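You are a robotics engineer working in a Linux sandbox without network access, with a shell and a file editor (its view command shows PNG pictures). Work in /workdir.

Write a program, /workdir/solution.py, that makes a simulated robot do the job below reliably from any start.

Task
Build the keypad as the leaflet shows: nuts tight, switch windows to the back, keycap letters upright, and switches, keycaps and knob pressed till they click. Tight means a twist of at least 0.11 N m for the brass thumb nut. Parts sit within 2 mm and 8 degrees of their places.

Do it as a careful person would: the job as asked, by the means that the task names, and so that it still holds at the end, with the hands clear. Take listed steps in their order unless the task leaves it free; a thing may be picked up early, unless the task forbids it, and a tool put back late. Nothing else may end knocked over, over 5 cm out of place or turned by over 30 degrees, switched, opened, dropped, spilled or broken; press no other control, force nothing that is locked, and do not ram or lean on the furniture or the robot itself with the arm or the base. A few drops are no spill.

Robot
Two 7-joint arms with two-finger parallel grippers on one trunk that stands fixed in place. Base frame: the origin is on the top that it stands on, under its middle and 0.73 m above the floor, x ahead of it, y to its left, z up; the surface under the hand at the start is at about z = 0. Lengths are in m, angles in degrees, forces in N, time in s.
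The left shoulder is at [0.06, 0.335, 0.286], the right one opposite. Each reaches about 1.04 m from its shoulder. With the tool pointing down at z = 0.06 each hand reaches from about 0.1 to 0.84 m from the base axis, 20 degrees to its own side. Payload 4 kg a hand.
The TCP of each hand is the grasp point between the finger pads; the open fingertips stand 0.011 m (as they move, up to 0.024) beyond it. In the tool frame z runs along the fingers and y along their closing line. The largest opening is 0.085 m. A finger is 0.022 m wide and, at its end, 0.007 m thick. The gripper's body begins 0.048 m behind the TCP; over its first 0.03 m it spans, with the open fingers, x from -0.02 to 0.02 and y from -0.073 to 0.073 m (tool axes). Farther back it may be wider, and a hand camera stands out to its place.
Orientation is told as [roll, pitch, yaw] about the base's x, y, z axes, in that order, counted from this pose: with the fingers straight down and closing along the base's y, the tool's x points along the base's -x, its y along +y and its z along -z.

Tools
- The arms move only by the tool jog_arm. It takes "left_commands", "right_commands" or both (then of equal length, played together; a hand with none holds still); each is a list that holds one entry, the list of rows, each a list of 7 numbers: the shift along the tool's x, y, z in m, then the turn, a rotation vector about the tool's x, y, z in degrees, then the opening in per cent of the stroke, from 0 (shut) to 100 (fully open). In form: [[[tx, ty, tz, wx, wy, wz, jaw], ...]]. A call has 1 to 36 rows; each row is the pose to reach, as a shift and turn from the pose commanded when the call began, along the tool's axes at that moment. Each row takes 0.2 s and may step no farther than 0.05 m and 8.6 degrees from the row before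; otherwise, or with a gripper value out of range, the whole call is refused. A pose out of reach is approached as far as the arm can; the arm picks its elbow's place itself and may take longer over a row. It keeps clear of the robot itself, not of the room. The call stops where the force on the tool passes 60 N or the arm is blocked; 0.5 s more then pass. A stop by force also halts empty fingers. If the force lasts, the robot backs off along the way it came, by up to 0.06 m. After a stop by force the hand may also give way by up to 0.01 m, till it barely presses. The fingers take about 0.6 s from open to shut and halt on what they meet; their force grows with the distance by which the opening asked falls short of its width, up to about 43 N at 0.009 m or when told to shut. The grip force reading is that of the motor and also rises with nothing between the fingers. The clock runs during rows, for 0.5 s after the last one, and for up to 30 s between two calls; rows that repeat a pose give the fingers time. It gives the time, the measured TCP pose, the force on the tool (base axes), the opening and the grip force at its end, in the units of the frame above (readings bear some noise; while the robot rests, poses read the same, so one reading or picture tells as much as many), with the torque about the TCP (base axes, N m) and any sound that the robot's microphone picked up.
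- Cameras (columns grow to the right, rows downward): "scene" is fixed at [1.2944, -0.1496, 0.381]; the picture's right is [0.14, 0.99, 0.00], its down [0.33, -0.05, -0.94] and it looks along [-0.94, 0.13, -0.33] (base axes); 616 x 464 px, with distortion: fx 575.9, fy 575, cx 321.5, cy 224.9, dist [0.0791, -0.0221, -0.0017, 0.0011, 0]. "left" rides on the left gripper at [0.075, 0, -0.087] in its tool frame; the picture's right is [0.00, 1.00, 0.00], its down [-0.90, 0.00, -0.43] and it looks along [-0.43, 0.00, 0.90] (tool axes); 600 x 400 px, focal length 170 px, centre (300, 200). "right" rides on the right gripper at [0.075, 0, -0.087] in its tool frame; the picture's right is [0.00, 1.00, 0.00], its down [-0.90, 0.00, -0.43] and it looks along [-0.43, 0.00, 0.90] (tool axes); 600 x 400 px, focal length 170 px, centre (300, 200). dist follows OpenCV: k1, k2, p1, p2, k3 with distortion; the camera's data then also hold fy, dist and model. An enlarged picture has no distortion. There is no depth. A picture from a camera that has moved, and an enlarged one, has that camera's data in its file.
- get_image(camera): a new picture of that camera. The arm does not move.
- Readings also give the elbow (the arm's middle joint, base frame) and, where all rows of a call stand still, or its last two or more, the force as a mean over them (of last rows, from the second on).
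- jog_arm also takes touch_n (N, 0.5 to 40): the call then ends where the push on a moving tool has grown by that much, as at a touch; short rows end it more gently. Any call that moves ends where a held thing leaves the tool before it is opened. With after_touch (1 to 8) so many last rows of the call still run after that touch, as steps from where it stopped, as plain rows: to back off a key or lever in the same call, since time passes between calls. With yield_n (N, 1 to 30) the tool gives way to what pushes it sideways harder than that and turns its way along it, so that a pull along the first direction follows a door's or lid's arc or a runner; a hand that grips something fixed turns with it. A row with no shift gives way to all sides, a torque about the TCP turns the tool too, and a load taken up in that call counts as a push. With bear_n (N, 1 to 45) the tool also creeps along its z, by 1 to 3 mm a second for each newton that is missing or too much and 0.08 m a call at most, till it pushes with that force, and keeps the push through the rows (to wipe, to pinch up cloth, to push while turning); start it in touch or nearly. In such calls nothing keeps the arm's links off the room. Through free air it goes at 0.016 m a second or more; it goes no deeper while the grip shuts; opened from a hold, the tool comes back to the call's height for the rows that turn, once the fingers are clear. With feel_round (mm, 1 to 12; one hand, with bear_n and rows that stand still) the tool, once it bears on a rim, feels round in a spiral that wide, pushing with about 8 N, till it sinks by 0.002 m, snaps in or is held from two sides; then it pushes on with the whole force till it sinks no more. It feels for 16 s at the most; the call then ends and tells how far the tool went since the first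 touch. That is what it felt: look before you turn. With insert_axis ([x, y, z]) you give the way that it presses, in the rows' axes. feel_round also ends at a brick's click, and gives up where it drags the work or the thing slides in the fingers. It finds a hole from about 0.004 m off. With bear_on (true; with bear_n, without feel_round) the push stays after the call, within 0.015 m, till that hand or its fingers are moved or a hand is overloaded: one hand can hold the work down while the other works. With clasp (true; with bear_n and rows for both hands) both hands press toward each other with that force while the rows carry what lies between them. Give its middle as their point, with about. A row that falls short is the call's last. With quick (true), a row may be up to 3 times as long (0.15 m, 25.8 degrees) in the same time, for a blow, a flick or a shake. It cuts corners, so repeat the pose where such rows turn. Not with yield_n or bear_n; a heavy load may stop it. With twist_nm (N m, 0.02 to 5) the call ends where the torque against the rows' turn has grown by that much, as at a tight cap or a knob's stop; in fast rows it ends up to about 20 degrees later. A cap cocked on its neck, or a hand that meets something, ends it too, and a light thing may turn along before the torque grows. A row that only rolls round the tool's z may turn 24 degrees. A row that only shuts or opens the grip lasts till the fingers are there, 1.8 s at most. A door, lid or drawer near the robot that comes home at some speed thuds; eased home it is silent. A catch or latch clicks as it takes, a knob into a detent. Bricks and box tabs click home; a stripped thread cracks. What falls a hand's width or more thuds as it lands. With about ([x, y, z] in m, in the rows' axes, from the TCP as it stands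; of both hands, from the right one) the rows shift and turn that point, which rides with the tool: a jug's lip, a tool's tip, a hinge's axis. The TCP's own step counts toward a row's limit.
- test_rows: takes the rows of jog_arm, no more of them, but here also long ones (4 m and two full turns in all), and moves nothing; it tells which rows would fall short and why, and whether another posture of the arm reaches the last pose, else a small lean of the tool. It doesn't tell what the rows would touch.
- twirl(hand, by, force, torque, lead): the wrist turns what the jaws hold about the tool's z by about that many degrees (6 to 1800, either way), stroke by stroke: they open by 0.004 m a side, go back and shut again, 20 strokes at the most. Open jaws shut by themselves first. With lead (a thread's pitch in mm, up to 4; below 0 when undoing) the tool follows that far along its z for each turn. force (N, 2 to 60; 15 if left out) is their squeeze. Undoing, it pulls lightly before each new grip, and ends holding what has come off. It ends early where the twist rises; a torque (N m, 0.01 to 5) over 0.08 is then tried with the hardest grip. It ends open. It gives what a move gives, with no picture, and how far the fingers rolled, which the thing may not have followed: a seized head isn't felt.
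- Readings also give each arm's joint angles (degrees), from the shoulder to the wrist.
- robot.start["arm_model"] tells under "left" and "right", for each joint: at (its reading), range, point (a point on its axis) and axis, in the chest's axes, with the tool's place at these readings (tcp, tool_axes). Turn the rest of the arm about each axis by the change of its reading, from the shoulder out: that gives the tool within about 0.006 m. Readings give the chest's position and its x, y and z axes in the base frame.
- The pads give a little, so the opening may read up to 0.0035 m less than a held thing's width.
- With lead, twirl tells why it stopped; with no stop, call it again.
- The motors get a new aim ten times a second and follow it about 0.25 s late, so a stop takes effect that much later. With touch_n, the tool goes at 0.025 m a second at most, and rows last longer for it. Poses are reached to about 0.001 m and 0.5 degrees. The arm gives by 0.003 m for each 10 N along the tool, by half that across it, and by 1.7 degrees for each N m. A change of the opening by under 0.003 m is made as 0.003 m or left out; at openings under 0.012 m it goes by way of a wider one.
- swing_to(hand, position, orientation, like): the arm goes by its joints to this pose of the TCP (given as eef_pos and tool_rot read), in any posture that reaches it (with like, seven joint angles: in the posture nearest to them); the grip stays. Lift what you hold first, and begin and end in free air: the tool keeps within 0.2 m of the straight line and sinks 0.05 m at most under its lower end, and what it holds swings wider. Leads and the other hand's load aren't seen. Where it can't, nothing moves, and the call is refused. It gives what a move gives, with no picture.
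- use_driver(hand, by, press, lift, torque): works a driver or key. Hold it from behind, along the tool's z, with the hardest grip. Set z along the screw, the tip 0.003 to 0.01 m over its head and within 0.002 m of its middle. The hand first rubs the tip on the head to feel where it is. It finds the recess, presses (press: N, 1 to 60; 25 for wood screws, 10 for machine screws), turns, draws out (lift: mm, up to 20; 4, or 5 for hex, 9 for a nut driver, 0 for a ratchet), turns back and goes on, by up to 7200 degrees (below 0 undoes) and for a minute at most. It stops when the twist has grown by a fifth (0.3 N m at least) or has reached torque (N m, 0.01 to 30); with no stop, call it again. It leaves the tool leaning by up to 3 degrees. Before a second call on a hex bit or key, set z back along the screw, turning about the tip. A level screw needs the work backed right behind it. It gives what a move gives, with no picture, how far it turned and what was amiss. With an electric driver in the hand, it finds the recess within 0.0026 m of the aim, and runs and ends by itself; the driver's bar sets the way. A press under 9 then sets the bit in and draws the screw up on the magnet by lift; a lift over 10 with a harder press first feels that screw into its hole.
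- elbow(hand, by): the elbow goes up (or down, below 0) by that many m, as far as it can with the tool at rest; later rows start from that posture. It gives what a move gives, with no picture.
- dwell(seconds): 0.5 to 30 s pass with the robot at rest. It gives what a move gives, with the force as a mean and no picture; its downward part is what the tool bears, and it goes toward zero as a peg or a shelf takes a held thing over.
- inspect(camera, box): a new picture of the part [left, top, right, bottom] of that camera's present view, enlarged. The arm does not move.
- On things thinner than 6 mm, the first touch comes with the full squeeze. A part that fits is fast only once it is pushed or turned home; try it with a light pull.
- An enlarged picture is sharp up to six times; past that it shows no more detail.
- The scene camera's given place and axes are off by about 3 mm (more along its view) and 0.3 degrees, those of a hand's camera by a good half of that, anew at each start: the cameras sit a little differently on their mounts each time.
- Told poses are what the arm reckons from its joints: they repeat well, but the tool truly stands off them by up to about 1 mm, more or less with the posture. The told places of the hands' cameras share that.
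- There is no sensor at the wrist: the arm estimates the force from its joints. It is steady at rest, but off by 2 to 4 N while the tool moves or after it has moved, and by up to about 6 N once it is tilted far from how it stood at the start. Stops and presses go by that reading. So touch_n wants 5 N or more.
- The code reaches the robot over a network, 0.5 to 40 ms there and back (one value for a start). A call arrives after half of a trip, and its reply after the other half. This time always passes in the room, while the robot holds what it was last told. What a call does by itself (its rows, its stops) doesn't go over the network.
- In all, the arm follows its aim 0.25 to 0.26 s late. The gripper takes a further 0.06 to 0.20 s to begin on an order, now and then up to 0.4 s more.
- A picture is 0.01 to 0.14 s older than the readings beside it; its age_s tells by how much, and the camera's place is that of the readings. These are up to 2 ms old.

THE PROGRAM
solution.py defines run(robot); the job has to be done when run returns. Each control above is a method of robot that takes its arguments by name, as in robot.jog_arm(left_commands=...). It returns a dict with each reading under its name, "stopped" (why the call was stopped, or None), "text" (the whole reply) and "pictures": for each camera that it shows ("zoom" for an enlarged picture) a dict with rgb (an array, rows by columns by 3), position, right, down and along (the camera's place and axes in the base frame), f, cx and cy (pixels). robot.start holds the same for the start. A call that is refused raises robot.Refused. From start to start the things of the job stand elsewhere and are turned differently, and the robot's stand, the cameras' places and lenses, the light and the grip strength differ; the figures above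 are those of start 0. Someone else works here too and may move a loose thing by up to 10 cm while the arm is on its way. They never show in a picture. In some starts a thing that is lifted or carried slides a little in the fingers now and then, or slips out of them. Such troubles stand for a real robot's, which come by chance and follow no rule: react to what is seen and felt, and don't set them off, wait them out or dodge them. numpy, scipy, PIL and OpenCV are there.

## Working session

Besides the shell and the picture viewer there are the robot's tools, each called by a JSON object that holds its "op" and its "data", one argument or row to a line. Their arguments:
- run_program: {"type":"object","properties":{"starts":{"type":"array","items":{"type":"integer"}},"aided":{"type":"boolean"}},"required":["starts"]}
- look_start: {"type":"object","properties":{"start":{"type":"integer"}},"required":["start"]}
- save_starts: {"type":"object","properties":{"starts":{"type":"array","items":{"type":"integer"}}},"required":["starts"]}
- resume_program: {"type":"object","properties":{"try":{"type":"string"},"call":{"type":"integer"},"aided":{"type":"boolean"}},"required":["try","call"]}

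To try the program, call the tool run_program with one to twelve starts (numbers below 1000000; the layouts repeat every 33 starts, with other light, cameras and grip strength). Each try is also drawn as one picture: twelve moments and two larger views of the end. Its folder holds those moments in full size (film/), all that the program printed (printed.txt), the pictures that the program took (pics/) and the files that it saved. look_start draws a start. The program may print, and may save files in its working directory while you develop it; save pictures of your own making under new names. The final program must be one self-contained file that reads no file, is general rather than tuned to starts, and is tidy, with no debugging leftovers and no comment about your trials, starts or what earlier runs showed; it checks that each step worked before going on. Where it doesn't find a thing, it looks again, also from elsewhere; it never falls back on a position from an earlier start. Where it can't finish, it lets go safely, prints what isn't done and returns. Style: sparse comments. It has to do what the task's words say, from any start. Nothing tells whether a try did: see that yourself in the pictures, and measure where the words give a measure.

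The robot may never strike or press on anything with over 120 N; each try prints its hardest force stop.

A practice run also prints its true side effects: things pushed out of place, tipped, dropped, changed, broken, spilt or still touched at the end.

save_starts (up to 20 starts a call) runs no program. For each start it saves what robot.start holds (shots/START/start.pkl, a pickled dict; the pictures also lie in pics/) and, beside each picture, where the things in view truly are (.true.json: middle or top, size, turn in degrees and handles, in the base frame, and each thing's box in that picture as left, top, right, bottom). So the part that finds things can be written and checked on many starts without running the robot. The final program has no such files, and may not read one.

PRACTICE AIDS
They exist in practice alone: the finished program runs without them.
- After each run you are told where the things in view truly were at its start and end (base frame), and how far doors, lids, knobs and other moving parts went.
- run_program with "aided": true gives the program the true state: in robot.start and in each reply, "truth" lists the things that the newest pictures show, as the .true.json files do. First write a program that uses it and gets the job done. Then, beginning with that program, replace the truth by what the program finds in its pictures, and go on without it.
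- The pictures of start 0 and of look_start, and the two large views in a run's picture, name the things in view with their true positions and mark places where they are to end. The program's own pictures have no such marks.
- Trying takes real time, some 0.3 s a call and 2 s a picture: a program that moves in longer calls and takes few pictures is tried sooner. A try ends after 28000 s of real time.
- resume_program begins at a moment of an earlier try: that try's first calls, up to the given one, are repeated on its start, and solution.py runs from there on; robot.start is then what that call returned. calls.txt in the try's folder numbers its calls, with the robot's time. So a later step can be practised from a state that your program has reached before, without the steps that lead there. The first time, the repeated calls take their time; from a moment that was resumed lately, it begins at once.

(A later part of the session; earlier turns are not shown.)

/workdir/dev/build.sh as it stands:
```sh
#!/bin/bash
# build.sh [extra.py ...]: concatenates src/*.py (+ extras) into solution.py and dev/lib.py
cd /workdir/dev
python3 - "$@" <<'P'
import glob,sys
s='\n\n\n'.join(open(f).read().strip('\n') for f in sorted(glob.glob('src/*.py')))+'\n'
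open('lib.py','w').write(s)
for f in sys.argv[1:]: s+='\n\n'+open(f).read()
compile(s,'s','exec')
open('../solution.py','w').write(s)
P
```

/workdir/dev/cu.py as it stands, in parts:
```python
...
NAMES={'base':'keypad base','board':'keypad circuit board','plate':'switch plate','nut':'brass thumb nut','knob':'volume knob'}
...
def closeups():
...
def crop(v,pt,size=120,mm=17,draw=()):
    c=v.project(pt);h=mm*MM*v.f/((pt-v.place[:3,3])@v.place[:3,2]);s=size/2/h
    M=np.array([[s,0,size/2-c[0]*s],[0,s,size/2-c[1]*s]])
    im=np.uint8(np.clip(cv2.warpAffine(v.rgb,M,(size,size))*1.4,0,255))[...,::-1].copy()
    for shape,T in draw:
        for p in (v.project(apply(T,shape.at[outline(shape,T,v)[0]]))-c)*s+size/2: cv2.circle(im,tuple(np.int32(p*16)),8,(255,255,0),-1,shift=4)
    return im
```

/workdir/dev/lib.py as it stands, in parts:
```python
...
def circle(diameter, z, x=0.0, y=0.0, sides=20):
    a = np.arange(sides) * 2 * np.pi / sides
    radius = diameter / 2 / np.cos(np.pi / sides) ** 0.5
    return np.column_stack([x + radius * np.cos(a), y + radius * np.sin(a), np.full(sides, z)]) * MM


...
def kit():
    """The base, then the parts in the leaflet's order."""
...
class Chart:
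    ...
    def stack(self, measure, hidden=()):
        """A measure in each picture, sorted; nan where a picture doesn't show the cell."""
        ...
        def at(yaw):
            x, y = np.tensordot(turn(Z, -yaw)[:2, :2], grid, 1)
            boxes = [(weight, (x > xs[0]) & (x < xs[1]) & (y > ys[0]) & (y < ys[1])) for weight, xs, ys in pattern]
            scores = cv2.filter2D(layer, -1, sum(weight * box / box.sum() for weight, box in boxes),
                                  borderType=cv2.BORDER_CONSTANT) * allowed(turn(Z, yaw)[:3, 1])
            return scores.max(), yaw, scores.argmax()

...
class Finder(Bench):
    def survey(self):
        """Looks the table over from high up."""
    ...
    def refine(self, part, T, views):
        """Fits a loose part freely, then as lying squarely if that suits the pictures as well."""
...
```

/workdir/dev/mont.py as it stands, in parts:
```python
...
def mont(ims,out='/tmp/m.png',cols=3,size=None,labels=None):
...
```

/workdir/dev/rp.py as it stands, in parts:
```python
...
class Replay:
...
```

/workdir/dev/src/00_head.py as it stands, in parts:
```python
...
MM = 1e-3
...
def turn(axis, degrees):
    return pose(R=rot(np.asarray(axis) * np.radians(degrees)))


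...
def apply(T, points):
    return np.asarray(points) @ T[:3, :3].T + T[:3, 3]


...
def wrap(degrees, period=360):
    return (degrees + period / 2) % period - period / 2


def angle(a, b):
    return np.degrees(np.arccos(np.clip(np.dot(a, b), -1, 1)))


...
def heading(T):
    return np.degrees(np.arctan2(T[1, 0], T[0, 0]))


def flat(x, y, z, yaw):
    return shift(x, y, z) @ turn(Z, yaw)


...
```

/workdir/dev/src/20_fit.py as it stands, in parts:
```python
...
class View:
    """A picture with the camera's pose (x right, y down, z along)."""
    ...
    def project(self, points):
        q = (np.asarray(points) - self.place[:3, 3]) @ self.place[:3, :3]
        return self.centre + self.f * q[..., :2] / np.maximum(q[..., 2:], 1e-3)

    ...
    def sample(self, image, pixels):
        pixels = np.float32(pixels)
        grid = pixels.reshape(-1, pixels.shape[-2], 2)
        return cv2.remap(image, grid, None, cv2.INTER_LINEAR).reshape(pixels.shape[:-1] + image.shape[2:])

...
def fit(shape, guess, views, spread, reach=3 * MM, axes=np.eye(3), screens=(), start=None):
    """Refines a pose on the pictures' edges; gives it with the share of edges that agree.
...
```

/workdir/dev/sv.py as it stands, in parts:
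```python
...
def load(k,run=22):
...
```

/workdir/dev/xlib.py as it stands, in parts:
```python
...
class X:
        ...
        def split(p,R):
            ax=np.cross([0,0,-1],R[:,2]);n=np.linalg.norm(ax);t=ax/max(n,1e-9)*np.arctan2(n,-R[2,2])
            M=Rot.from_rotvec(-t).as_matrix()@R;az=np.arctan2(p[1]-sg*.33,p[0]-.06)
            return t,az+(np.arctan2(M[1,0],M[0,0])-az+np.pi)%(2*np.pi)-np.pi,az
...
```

```bash
cd /workdir/dev; for f in rec.py rp.py sv.py cu.py idt.py big.py x1.py sub.py mont.py; do echo "#### $f"; cat $f; done
```

```text
#### rec.py
import pickle,time,traceback
np.set_printoptions(precision=2,suppress=True,linewidth=200)
class Rec:
    def __init__(s,r): s.r=r;s.start=r.start;s.Refused=r.Refused;s.log=[];s.n=0
    def __getattr__(s,n):
        f=getattr(s.r,n)
        def g(**k):
            s.n+=1
            try: r=f(**k)
            except s.Refused as e: s.log.append((n,k,str(e)));raise
            s.log.append((n,k,{**r,'pictures':{c:{a:b for a,b in p.items() if a!='rgb'} for c,p in r.get('pictures',{}).items()}}));s.last=r
            return r
        return g
    def save(s): pickle.dump((s.start,s.log),open('rec.pkl','wb'))
def show(a,tag=''):
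    r=a.readings
    extra=[l for l in r['text'].split('\n') if not l.startswith(('left_','right_','chest','clock','left joints allow','right joints allow'))]
    print(tag,'#%d'%a.robot.n,'t',r['clock'],a.tool[:3,3]/MM,'F',a.read('contact_force'),'w %.1f'%(a.opening/MM),a.read('grasp_force'),[e[:200].split(": the force on the tool ch")[0] for e in extra])
def truth(B,*names):
    T={}
    for c in ('scene','left','right'):
        for t in B.robot.get_image(camera=c)['truth']: T[t['name'],tuple(t['centre'])]=t
    for t in T.values():
        if any(n in t['name'] for n in names): print('   truth',t['name'],t['centre'],t['yaw'],t['tilt'],t['foot_top_z'])
    return list(T.values())
NAMES={'base':'keypad base','board':'keypad circuit board','plate':'switch plate','nut':'brass thumb nut','knob':'volume knob'}
def tname(p): return NAMES.get(p.kind) or p.name.replace('switch','key switch')
#### rp.py
import pickle,glob,cv2,numpy as np,os,sys
np.set_printoptions(precision=2,suppress=True,linewidth=200)
def folder(n):
    n=str(n)
    if '_' in n: a,b=n.split('_');return '/workdir/runs/%03d_start%s'%(int(a),b)
    return glob.glob('/workdir/runs/%03d_*'%int(n))[0]
class End(BaseException): pass
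class Replay:
    class Refused(Exception): pass
    def __init__(s,n,strict=True):
        s.d=folder(n);s.start,s.log=pickle.load(open(s.d+'/rec.pkl','rb'));s.n=0;s.strict=strict
        files=sorted((f for f in glob.glob(s.d+'/pics/*.png') if not os.path.basename(f).startswith('000_')),key=lambda f:int(os.path.basename(f).split('_')[0]))
        idx=[i for i,(n,k,r) in enumerate(s.log) if not isinstance(r,str) and r['pictures']]
        s.files=dict(zip(idx,files))
        if len(idx)!=len(files): print('pictures',len(idx),'files',len(files))
    def reply(s,i):
        r=s.log[i][2]
        return {**r,'pictures':{c:{**p,'rgb':cv2.imread(s.files[i])[...,::-1].copy()} for c,p in r['pictures'].items()}}
    def __getattr__(s,name):
        def g(**k):
            if s.n>=len(s.log): raise End('end of log')
            n,k0,r=s.log[s.n]
            if n!=name: raise End(f'diverged at {s.n+1}: {name} vs {n}')
            s.n+=1
            if isinstance(r,str): raise s.Refused(r)
            return s.reply(s.n-1)
        return g
def calls(n,a=1,b=9999):
    R=Replay(n)
    for i,(name,k,r) in enumerate(R.log,1):
        if not a<=i<=b: continue
        if i-1 in R.files: print(i,os.path.basename(R.files[i-1]),k['camera'][0],end=' | ');continue
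        h=k.get('hand') or ('left' if 'left_commands' in k else 'right')
        if isinstance(r,str): print('\n',i,name,'REFUSED',r,{a:np.round(b,3) if a!='hand' else b for a,b in k.items()});continue
        extra=[l[:200] for l in r['text'].split('\n') if not l.startswith(('left_','right_','chest','clock','left joints allow','right joints allow'))]
        arg=np.round(r[h+'_joint angles']) if name=='swing_to' else np.round(np.array(k[h+'_commands'][0][-1])*[1e3,1e3,1e3,1,1,1,.85],1) if name=='jog_arm' else ''
        print(i,name[:5],h[0],r['clock'],arg,*[f'{a}={b}' for a,b in k.items() if np.ndim(b)==0 and a!='hand'],'->',np.array(r[h+'_eef_pos'])*1e3,'F',r[h+'_contact_force'],'w%.1f'%(r[h+'_gripper_width']*1e3),*extra)
if __name__=='__main__': calls(sys.argv[1],*map(int,sys.argv[2:]))
#### sv.py
from rp import *
from lib import *
from mont import mont
S=[0,3,4,7,8,15,17,23,25,27,28,29]
def load(k,run=22):
    R=Replay(f'{run}_{k}');B=Bench(R);T={};raw=[]
    for i,(n,kw,r) in enumerate(R.log):
        for t in r.get('truth',[]): T[t['name'],tuple(t['centre'])]=t
        B.arms[0].readings.update(r)
        if n=='inspect':
            a=B.arms[kw['camera']=='right'];raw.append((a,R.reply(i)['pictures']['zoom'],a.tool,a.opening,kw['box']))
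    V=[]
    for a in B.arms:
        mine=[x for x in raw if x[0] is a]
        _,p,tool,op,_=mine[-1];view=View(p,np.eye(4),np.ones(3))
        pads,ag=fit(pads_shape(.0851),tool,[view],(4,4,4,.2,.2,.2),5*MM);a.mount=inv(view.told)@tool@inv(pads)@view.place;a.ag=ag
        g=np.stack(np.meshgrid(np.linspace(.12,.42,60),np.linspace(-.14,.14,60),[0]),-1)[:,:,0];c=[]
        for _,p,tool,op,_ in mine[:2]:
            v=View(p,a.mount,np.ones(3),tool,op);px=v.project(g);c.append(v.sample(v.rgb,px)[v.shows(px)])
        a.white=np.median(np.vstack(c),0)/128
        V+=[View(p,a.mount,a.white,tool,op) for _,p,tool,op,_ in mine[:8]]
    return B,V,list(T.values())
if __name__=='__main__':
    ims=[]
    for k in S[:6]:
        B,V,T=load(k);print(k,[(a.white*128,a.ag,a.mount[:3,3]/MM) for a in B.arms],len(T))
        g=np.stack(np.meshgrid(np.arange(1.05,-.1,-.002),np.arange(.75,-.75,-.002),[.008],indexing='ij'),-1)[:,:,0]
        O=[]
        for v in V:
            px=v.project(g);o=v.sample(v.rgb,px);o[~v.shows(px)]=np.nan;O.append(o)
        O=np.sort(O,0);n=(~np.isnan(O)).sum(0);M=np.take_along_axis(O,(np.maximum(n-1,0)//2)[None],0)[0]
        ims.append(np.uint8(np.clip(np.nan_to_num(M)*1.2,0,255))[...,::-1])
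    mont(ims,cols=3,size=600,labels=[str(k) for k in S])
#### cu.py
from rp import *
from lib import *
from mont import mont
NAMES={'base':'keypad base','board':'keypad circuit board','plate':'switch plate','nut':'brass thumb nut','knob':'volume knob'}
def tname(p): return NAMES.get(p.kind) or p.name.replace('switch','key switch')
def closeups():
    if os.path.exists('/tmp/cu.pkl'): return pickle.load(open('/tmp/cu.pkl','rb'))
    D=[]
    for k in [1,5,12,13,16,20,25,26,28,29]:
        R=Replay(f'23_{k}');tags,fx,ats=pickle.load(open(R.d+'/tags.pkl','rb'))
        for i,name,pt,mount,white,tool,op in tags:
            r=R.reply(i);t=sorted(r['truth'],key=lambda t:norm(pt[:2]-t['centre'][:2]))
            t=t[0] if t and norm(pt[:2]-t[0]['centre'][:2])<.02 else None
            D.append(dict(k=k,name=name,pt=pt,args=(r['pictures']['zoom'],mount,white,tool,op),t=t,fx=fx,ats=ats))
    pickle.dump(D,open('/tmp/cu.pkl','wb'));return D
def crop(v,pt,size=120,mm=17,draw=()):
    c=v.project(pt);h=mm*MM*v.f/((pt-v.place[:3,3])@v.place[:3,2]);s=size/2/h
    M=np.array([[s,0,size/2-c[0]*s],[0,s,size/2-c[1]*s]])
    im=np.uint8(np.clip(cv2.warpAffine(v.rgb,M,(size,size))*1.4,0,255))[...,::-1].copy()
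    for shape,T in draw:
        for p in (v.project(apply(T,shape.at[outline(shape,T,v)[0]]))-c)*s+size/2: cv2.circle(im,tuple(np.int32(p*16)),8,(255,255,0),-1,shift=4)
    return im
#### idt.py
from cu import *
import time
from multiprocessing import Pool
D=[d for d in closeups() if d['name'] not in NAMES]
B=Finder(Replay('23_1'))
def one(d):
    B.fixtures=d['fx'];v=View(*d['args']);t=d['t'];t0=time.time()
    c=[p for p in B.parts[4:] if p.paint==d['name'] or (p.paint,d['name'])==('brass','yellow')][::-1]
    r=B.identify(c,d['pt'],v);t0=time.time()-t0
    if not r: return (d['k'],t['name'],'MISSED') if t else None
    p,T=r;ag=fit(p.shape,T,[v],[.01]*6)[1];sh=Patch(v,d['pt'],c[0].paint).rate(p.shape,T)[1];q='%.2f %.2f %.1fs'%(ag,sh,t0)
    if not t: return (d['k'],'FALSE',p.name,q)
    e=((apply(T,p.shape.middle)-t['centre'])/MM);dy=wrap(heading(T)-t['yaw'])*(len(p.twins)==1);ti=angle(T[:3,2],Z)
    if tname(p)!=t['name'] or norm(e)>2 or abs(dy)>2 or t['tilt']>1 or ti>1 or min(ag,sh)<.75: return (d['k'],t['name'],'as',p.kind,e,'dyaw %.0f tilt %.0f/%d foot %.1f'%(dy,ti,t['tilt'],p.foot(T)/MM),q)
for r in Pool(2).map(one,D):
    if r: print(*r)
#### big.py
from cu import *
D=[d for d in closeups() if d['name'] in NAMES];ims=[]
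for k in [1,5,12,13,16,20,25,26,28,29]:
    B=Finder(Replay(f'23_{k}'));B.survey();print(k,len(B.spots),end=' ')
    for d in D:
        if d['k']!=k: continue
        p=[p for p in B.parts if p.name==d['name']][0];v=View(*d['args']);t=d['t']
        r=[B.refine(p,p.at@turn(Z,a),[v]) for a in (0,180)];T,ag=max(r,key=lambda x:x[1])
        c=apply(T,p.shape.middle)
        print('|',p.name,'%.2f %.2f'%(r[0][1],r[1][1]),np.round((c-t['centre'])/MM,1),'%.0f t%.0f/%d'%(wrap(heading(T)-t['yaw']),angle(T[:3,2],Z),t['tilt']),end=' ')
        if (k,p.name) in((29,'board'),(16,'board'),(1,'base'),(25,'base'),(28,'board'),(12,'plate')): ims.append(crop(v,c,500,105,[(p.shape,T)]))
    print()
mont(ims,cols=3)
#### x1.py
def calibrate(arm):
    arm.grip(STROKE)
    a=np.median(arm.picture().rgb[40:220,200:400].reshape(-1,3),0);arm.white=a/a.mean()
    view=arm.look(apply(arm.tool,[0,0,-.005]),3);view.free[:]=1
    T,agree=fit(pads_shape(.0851),arm.tool,[view],(4,4,4,.2,.2,.2),5*MM)
    arm.mount=inv(view.told)@arm.tool@inv(T)@view.place
    print('mount',arm.mount[:3,3]/MM,np.degrees(rotvec(arm.mount)),agree)
def setup(robot):
    B=Bench(Rec(robot))
    for a in B.arms: calibrate(a)
    T=truth(B)
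    for p in B.parts:
        t=[t for t in T if t['name']==tname(p)]
        if t: t=t[p.name=='right nut'];p.at=flat(*t['centre'][:2],t['foot_top_z'][0],t['yaw'])
        else: print('no',p.name)
    return B
def views(a,p,T):
    if p.small: return [a.look(apply(T,p.shape.middle))]
    return [a.look(apply(T,p.shape.middle+X*x),4) for x in (-.065,0,.065)]
def measure(a,p):
    T,ag=fit(p.shape,p.at,views(a,p,p.at),(5,5,.5,.2,.2,5));print('meas',p.name,T[:3,3]/MM,'%.2f'%heading(T),'d',(T-p.at)[:3,3]/MM,'%.2f'%ag);p.at=T
def inhand(a):
    p=a.load;T0=a.tool@a.hold
    T,ag=fit(p.shape,T0,views(a,p,T0),(2,2,1,3,5,3),axes=a.tool[:3,:3]);H=inv(a.tool)@T
    print('inhand',p.name,(apply(H,p.shape.middle)-apply(a.hold,p.shape.middle))/MM,np.degrees(rotvec(H@inv(a.hold))),'%.2f'%ag);a.hold=H
def pick(B,a,p,G,w,gap=.004):
    up=shift(z=.055);tw=p.twins;S=B.base.at@p.seat
    c=[(a.reach(up@p.at@t@g,p.at@t@g)[0]+a.reach(S@tw@g)[0].min(),i,j) for i,g in enumerate(G) for j,t in enumerate(tw)]
    _,i,j=min(c);G=G[i];p.at=p.at@tw[j];T=p.at@G
    B.travel(a,up@T,a.reach(up@T,T)[1]);measure(a,p);T=p.at@G
    a.grip(w+2*gap);a.move(shift(z=.008)@T);a.settle(T);show(a,'at');a.grip(max(w-.012,0));show(a,'grip')
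    a.load,a.hold,p.at=p,inv(a.tool)@p.at,None
    a.move(up@T,.01);inhand(a)
def over(B,a,h,side=0):
    p=a.load;S=B.base.at@p.seat;T=S@p.twins@inv(a.hold);c,q=a.reach(shift(z=.04)@T,T);j=c.argmin()
    B.travel(a,pose(S[:3,1]*side+.04*Z)@T[j],q[j])
    return lambda h: shift(z=h)@B.base.at@p.seat@p.twins[j]@inv(a.hold)
def base(B,a):
    p=B.base;scr=[(a.load.shape,a.tool@a.hold)] if a.load else []
    top=[q for q in B.parts[:3] if q.mounted or q is p][-1]
    T,ag=fit(top.shape,p.at@top.seat,views(a,top,p.at@top.seat),(3,3,.5,.2,.2,2),screens=scr);T=T@inv(top.seat)
    print('base by',top.name,T[:3,3]/MM,'%.2f'%heading(T),'%.2f'%ag);p.at=T
def release(B,a,gap=.003):
    p=a.load;a.grip(a.opening+2*gap+.001);a.load=None;a.move(shift(z=.05)@a.tool,.01);p.at=B.base.at@p.seat;p.mounted=True
def G(x,y,z,w,yaws): return [shift(x*MM,y*MM,z*MM+fingertip(w))@turn(Z,a)@DOWN for a in yaws]
#### sub.py
import glob
def sub(old,new,count=1):
    hits=[f for f in glob.glob('/workdir/dev/src/*.py') if old in open(f).read()]
    assert len(hits)==1,(hits,old)
    s=open(hits[0]).read();assert count==0 or s.count(old)==count,(s.count(old),old)
    open(hits[0],'w').write(s.replace(old,new))
def cut(a,b,new):
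    hits=[f for f in glob.glob('/workdir/dev/src/*.py') if a in open(f).read()]
    assert len(hits)==1,(hits,a)
    s=open(hits[0]).read();assert s.count(a)==1,a;i=s.index(a);j=s.index(b,i+1) if b else len(s)
    open(hits[0],'w').write(s[:i]+new+s[j:])
#### mont.py
import sys,cv2,numpy as np
def mont(ims,out='/tmp/m.png',cols=3,size=None,labels=None):
    ims=[cv2.imread(i) if isinstance(i,str) else i for i in ims]
    if size: ims=[cv2.resize(i,None,fx=size/max(i.shape[:2]),fy=size/max(i.shape[:2]),interpolation=cv2.INTER_AREA) for i in ims]
    h=max(i.shape[0] for i in ims);w=max(i.shape[1] for i in ims)
    cols=min(cols,len(ims))
    M=np.zeros((h*((len(ims)+cols-1)//cols),w*cols,3),np.uint8)
    for k,i in enumerate(ims):
        if i.ndim==2: i=cv2.cvtColor(i,cv2.COLOR_GRAY2BGR)
        M[k//cols*h:k//cols*h+i.shape[0],k%cols*w:k%cols*w+i.shape[1]]=i
        if labels:
            cv2.putText(M,labels[k],(k%cols*w+3,k//cols*h+14),0,.45,(0,0,0),3);cv2.putText(M,labels[k],(k%cols*w+3,k//cols*h+14),0,.45,(0,255,255),1)
    cv2.imwrite(out,M)
if __name__=='__main__':
    f=sys.argv[3:]
    mont(f,cols=int(sys.argv[1]),size=int(sys.argv[2]) or None,labels=[x.split('/')[-1][:-4] for x in f])
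```

View /workdir/start0/pics/000_scene.png

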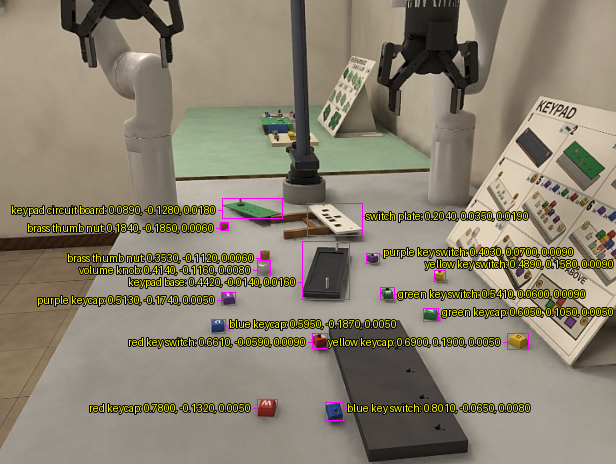

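```bash
cd /workdir/dev; cat lay.py; python3 - <<'P'
import json,glob,numpy as np
for k in range(33):
    T={}
    for f in glob.glob(f'/workdir/shots/{k}/pics/*.true.json'):
        d=json.load(open(f))
        d=d if isinstance(d,list) else d.get('things',d)
        for t in d: T[t['name'],tuple(t['centre'])]=t
    out=[]
    for t in T.values():
        if t['name'] in('keypad base','keypad circuit board','switch plate'):
            out.append('%s(%.2f %.2f y%d t%d)'%(t['name'].split()[-1],*t['centre'][:2],t['yaw'],t['tilt']))
    far=[(t['name'][:9],round(t['centre'][0],2),round(t['centre'][1],2)) for t in T.values() if t['name'] not in('keypad leaflet','board rest','black parts block','keypad base','keypad circuit board','switch plate') and min(np.hypot(t['centre'][0]-.06,t['centre'][1]-s*.335) for s in(1,-1))>.72]
    print(k,*sorted(out),far)
P
```

```text
import pickle,json,cv2,numpy as np
def things(i):
    th={}
    for c in ['scene','left','right']:
        for t in json.load(open(f'/workdir/shots/{i}/pics/000_{c}.true.json'))['things']:
            th[(t['name'],tuple(t['centre']))]=t
    return list(th.values())
if __name__=='__main__':
  ims=[]
  for i in range(33):
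    T=things(i); s=pickle.load(open(f'shots/{i}/start.pkl','rb'))
    print(i,len(T),'|',[(t['name'].replace('keypad ','').replace('key ',''),t['tilt'],t['centre']) for t in T if t['tilt']>1 or (t['foot_top_z'][0]>0.002 and 'plate' not in t['name']) or ('plate' in t['name'] and t['foot_top_z'][0]<0.015)], set(t['name'] for t in T)-set(t['name'] for t in things(0)))
    im=np.full((500,600,3),255,np.uint8);S=450
    P=lambda x,y:(int(300-y*S),int(450-x*S))
    for p in [(0,0),(.06,.33),(.06,-.33)]: cv2.circle(im,P(*p),int(.047*S),(150,150,150),-1)
    for h in ['left','right']: cv2.drawMarker(im,P(*s[h+'_eef_pos'][:2]),(0,0,0))
    col={'yellow':(0,200,220),'red':(0,0,255),'green':(0,180,0),'blue':(255,0,0),'purple':(200,0,160),'brass':(0,110,160),'volume':(128,128,128)}
    for t in T:
        c=col.get(t['name'].split()[0],(0,0,0))
        if 'circuit' in t['name']: c=(0,140,0)
        if 'plate' in t['name']: c=(200,150,150)
        a=np.radians(t['yaw']);R=np.array([[np.cos(a),-np.sin(a)],[np.sin(a),np.cos(a)]])
        q=[P(*(np.array(t['centre'][:2])+R@(np.array(t['size'][:2])/2*k))) for k in [(1,1),(1,-1),(-1,-1),(-1,1)]]
        if 'keycap' in t['name']: cv2.fillPoly(im,[np.array(q)],c)
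        else: cv2.polylines(im,[np.array(q)],True,c,1)
        if t['size'][0]>.1: cv2.line(im,P(*t['centre'][:2]),P(*(np.array(t['centre'][:2])+R@[0,.04])),c,1)
        if t['tilt']>1: cv2.putText(im,str(t['tilt']),q[0],0,.4,(0,0,0))
    cv2.putText(im,str(i),(10,30),0,1,(0,0,0),2);cv2.rectangle(im,(0,0),(599,499),(0,0,0))
    ims.append(im)
  ims+= [ims[0]*0]*3
  for k in range(4): cv2.imwrite(f'/tmp/l{k}.png',np.vstack([np.hstack(ims[k*9+j*3:k*9+j*3+3]) for j in range(3)]))
0 base(0.44 -0.01 y-15 t0) board(0.09 -0.13 y26 t5) plate(0.20 0.04 y11 t0) [('blue key ', 0.8, -0.07), ('red keyca', 0.78, -0.13)]
1 base(0.56 0.11 y-167 t0) board(0.70 0.15 y91 t0) plate(0.79 -0.07 y177 t0) []
2 base(0.62 -0.12 y164 t0) board(0.64 -0.02 y-176 t0) plate(0.83 -0.14 y178 t0) [('brass thu', 0.84, 0.07)]
3 base(0.10 0.13 y-105 t0) board(0.25 0.18 y-69 t32) plate(0.36 0.24 y-73 t0) []
4 base(0.21 -0.01 y-115 t0) board(0.35 -0.05 y-83 t0) plate(0.29 0.26 y-107 t0) []
5 base(0.21 -0.15 y16 t0) plate(0.42 0.15 y-85 t0) []
6 base(0.24 0.15 y165 t0) board(0.28 0.34 y-82 t0) plate(0.43 0.34 y-81 t0) []
7 base(0.49 -0.06 y4 t0) board(0.23 -0.15 y-21 t0) plate(0.21 0.03 y26 t0) [('yellow ke', 0.82, 0.13), ('green key', 0.88, -0.07)]
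8 base(0.68 0.18 y-36 t0) board(0.69 0.03 y173 t0) plate(0.90 -0.00 y-167 t0) [('brass thu', 0.75, -0.04)]
9 base(0.17 0.14 y92 t0) board(0.26 0.41 y127 t0) plate(0.38 0.24 y-90 t0) []
10 base(0.14 0.15 y26 t0) board(0.42 0.04 y89 t0) plate(0.28 0.33 y-99 t0) []
11 base(0.48 -0.10 y-82 t0) board(0.22 -0.16 y-54 t0) plate(0.27 0.11 y-9 t0) [('red key s', 0.82, -0.07), ('green key', 0.82, 0.07), ('blue keyc', 0.77, 0.14)]
12 base(0.34 0.08 y9 t0) board(0.24 0.35 y59 t13) plate(0.38 0.30 y-113 t0) []
13 base(0.26 0.08 y-125 t0) board(0.19 0.46 y-134 t0) plate(0.43 0.30 y-81 t0) []
14 base(0.46 0.02 y-176 t0) board(0.14 -0.10 y-86 t0) plate(0.27 0.15 y-12 t0) [('blue key ', 0.9, -0.05), ('red keyca', 0.79, 0.03), ('blue keyc', 0.83, 0.18)]
15 base(0.29 -0.11 y0 t0) board(0.12 0.17 y131 t0) plate(0.34 0.09 y-89 t0) []
16 base(0.60 -0.02 y-120 t0) board(0.92 0.07 y11 t5) plate(0.85 -0.05 y170 t0) [('brass thu', 0.88, 0.15)]
17 base(0.32 0.11 y-25 t0) board(0.19 0.43 y80 t0) plate(0.41 0.28 y-97 t0) []
18 base(0.43 0.08 y-102 t0) board(0.20 -0.14 y167 t0) plate(0.23 0.15 y1 t0) [('yellow ke', 0.94, -0.04), ('red key s', 0.91, 0.09), ('yellow ke', 0.91, -0.14)]
19 base(0.51 0.01 y-179 t0) board(0.89 0.18 y33 t0) plate(0.73 0.06 y175 t0) []
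20 base(0.30 0.24 y-44 t0) board(0.66 0.10 y-9 t0) plate(0.75 -0.06 y179 t0) [('brass thu', 0.88, 0.08), ('volume kn', 0.78, -0.25)]
21 base(0.26 -0.14 y-9 t0) board(0.18 0.18 y103 t29) plate(0.31 0.16 y-75 t0) []
22 base(0.61 0.01 y-179 t0) board(0.88 0.14 y14 t0) plate(0.81 -0.04 y160 t0) [('brass thu', 0.79, -0.12)]
23 base(0.78 -0.20 y158 t0) board(0.22 -0.08 y151 t0) plate(0.27 0.10 y-3 t0) []
24 base(0.10 -0.04 y-91 t0) board(0.09 0.21 y0 t0) plate(0.28 0.19 y-91 t0) []
25 base(0.23 0.27 y-151 t0) board(0.11 0.59 y91 t0) plate(0.29 0.49 y-78 t0) []
26 base(0.23 -0.01 y-34 t0) board(0.14 0.17 y25 t0) plate(0.35 0.19 y-102 t0) []
27 base(0.36 -0.24 y-146 t0) board(0.16 -0.05 y-22 t13) plate(0.16 0.08 y0 t0) [('red key s', 0.81, 0.04), ('yellow ke', 0.88, -0.05), ('purple ke', 0.78, -0.03)]
28 base(0.38 0.14 y-108 t0) board(0.28 0.34 y10 t6) plate(0.47 0.34 y-63 t0) []
29 base(0.60 0.01 y-97 t0) board(0.76 0.25 y-89 t7) plate(0.79 0.03 y167 t0) [('brass thu', 0.79, -0.1)]
30 base(0.43 0.15 y-8 t0) board(0.71 0.15 y96 t0) plate(0.79 -0.10 y-179 t0) []
31 base(0.36 -0.04 y-170 t0) board(0.17 0.27 y72 t0) plate(0.39 0.16 y-94 t0) []
32 base(0.21 0.09 y120 t0) board(0.15 0.41 y-90 t0) plate(0.37 0.27 y-80 t0) []
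```

```bash
cd /workdir/dev; cat > big.py <<'P'
from cu import *
from multiprocessing import Pool
D=[d for d in closeups() if d['name'] in NAMES]
def one(k):
    ims=[];f=f'/tmp/sv{k}.pkl';B=Finder(Replay(f'23_{k}'))
    if not os.path.exists(f):
        B.survey();pickle.dump((B.fixtures,[p.at for p in B.parts]),open(f,'wb'))
    B.fixtures,ats=pickle.load(open(f,'rb'))
    for p,a in zip(B.parts,ats): p.at=a
    s=str(k)
    for d in D:
        if d['k']!=k: continue
        p=[p for p in B.parts if p.name==d['name']][0];v=View(*d['args']);t=d['t']
        r=[B.refine(p,fit(p.shape,p.at@turn(Z,a),[v],(9,9,9,15,6,6),15*MM,p.at[:3,:3])[0],[v]) for a in (0,180)];T,ag=max(r,key=lambda x:x[1])
        c=apply(T,p.shape.middle)
        s+=' | %s %.2f %.2f %s %.0f t%.0f/%d'%(p.name,r[0][1],r[1][1],np.round((c-t['centre'])/MM,1),wrap(heading(T)-t['yaw']),angle(T[:3,2],Z),t['tilt'])
        if (k,p.name) in SHOW: ims.append(crop(v,c,500,105,[(p.shape,T)]))
    return s,ims
SHOW=((13,'board'),(16,'board'),(1,'base'),(25,'base'),(28,'board'),(25,'plate'))
R=Pool(2).map(one,[1,5,12,13,16,20,25,26,28,29])
for s,_ in R: print(s)
mont(sum((i for _,i in R),[]),cols=3)
P
rm -f /tmp/m.png; bash build.sh; python3 - < big.py
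```

```text
1 | base 0.46 0.50 [ 0.4 -2.  -0.8] 2 t11/0 | board 0.95 0.59 [0.4 0.3 0. ] -0 t0/0 | plate 1.00 0.67 [ 0.8 -0.1 -0.5] -0 t0/0
5 | plate 0.62 1.00 [-0.7 -0.3 -0.5] 0 t0/0 | base 0.83 0.60 [-0.8 -0.3 -1.5] -0 t0/0 | board 0.98 0.58 [-0.9 -0.1  0. ] -0 t0/0
12 | base 0.57 0.47 [ 0.3 -1.  -5.5] 0 t14/0 | plate 0.61 1.00 [ 1.  -0.3 -0.5] 0 t0/0 | board 0.66 0.59 [-0.6  0.2 -0.2] 0 t14/13
13 | base 0.63 0.83 [ 0.7  2.1 -3.1] 1 t4/0 | plate 0.61 1.00 [ 1.2  0.  -0.5] -0 t0/0 | board 0.57 0.89 [ 1.6  2.1 -0. ] 0 t0/0
16 | board 0.45 0.50 [-1.8 -0.2  2.6] -180 t5/5 | plate 1.00 0.60 [-0.1 -0.6 -0.5] -0 t0/0 | base 0.67 0.93 [-0.2 -0.4 -1.5] 0 t0/0
20 | board 0.59 0.94 [ 0.4 -0.6 -0. ] 0 t0/0 | base 0.50 0.90 [-0.2 -0.5  0.5] 0 t0/0 | plate 0.65 1.00 [-0.3 -0.4 -0.5] 0 t0/0
25 | plate 0.56 0.58 [-2.4 10.1 -0.5] -0 t0/0 | board 0.95 0.50 [-0.8 -0.2  0. ] 0 t0/0 | base 0.60 0.82 [-0.5  0.6 -1.5] -0 t0/0
26 | plate 0.66 1.00 [ 1.4 -0.8 -0.5] 0 t0/0 | base 0.61 0.69 [ 1.1 -0.9 -1.5] -0 t0/0 | board 0.95 0.59 [-0.1  0.2 -0. ] 0 t0/0
28 | base 0.37 0.64 [ 1.8 -1.1 -2.3] -0 t12/0 | plate 0.60 0.99 [-1.4  0.6 -0.5] 0 t0/0 | board 0.67 0.59 [ 0.2 -0.3  0.3] -0 t6/6
29 | base 0.69 0.79 [ 0.4  1.4 -1.5] -0 t0/0 | board 0.58 0.89 [-0.4  0.2 -0.9] 0 t7/7 | plate 1.00 0.67 [-0.4  0.  -0.5] -0 t0/0
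```

View /tmp/m.png

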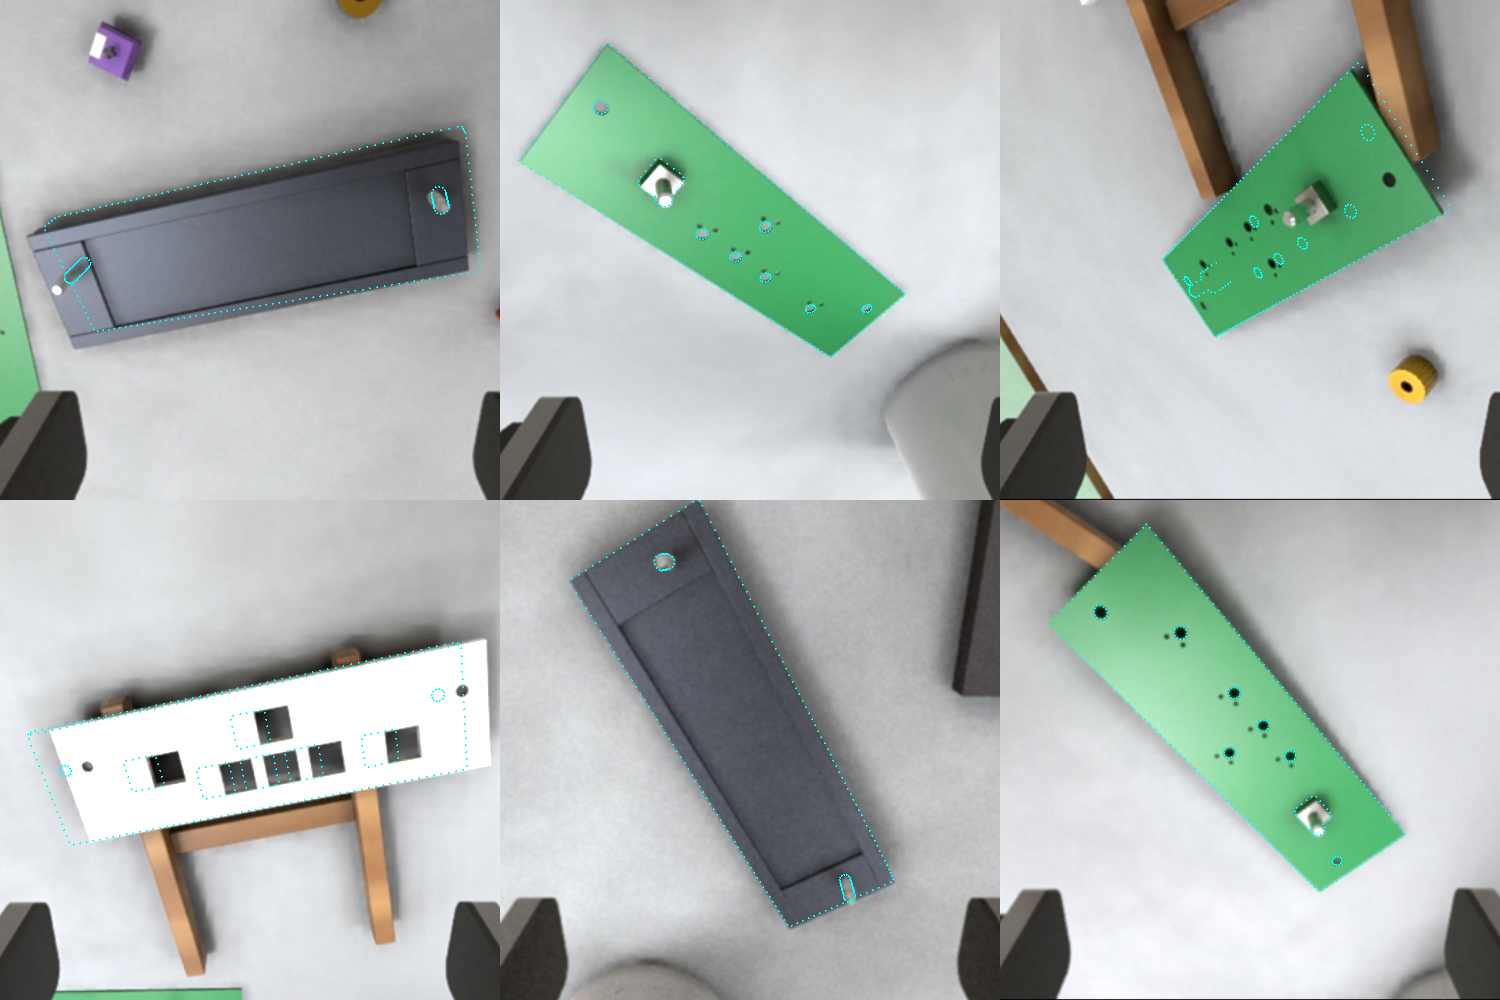

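```bash
cd /workdir/dev; rm -f /tmp/m.png; python3 - <<'P'
from cu import *
D=[d for d in closeups() if d['name']=='base'];ims=[];p=kit()[0]
for d in D:
    if d['k'] not in (1,12,16,20,28,29): continue
    v=View(*d['args']);t=d['t'];T=flat(*t['centre'][:2],0,t['yaw'])
    T,ag=fit(p.shape,T,[v],(1,1,.1,.03,.03,1),1.5*MM)
    g=np.stack(np.meshgrid(np.arange(-100,100,.25)*MM,np.arange(40,-40,-.25)*MM,[.014]),-1)[:,:,0]
    im=np.uint8(np.clip((v.sample(v.rgb,v.project(apply(T,g)))/150)**.6*255,0,255))[...,::-1].copy()
    for x in range(-90,91,10): cv2.circle(im,(400+4*x,160),1,(0,0,255),-1)
    for y in (-28,-23,23,28): cv2.circle(im,(400,160-4*y),1,(0,0,255),-1)
    ims.append(im)
mont(ims,cols=2)
P
```

```text
(no output)
```

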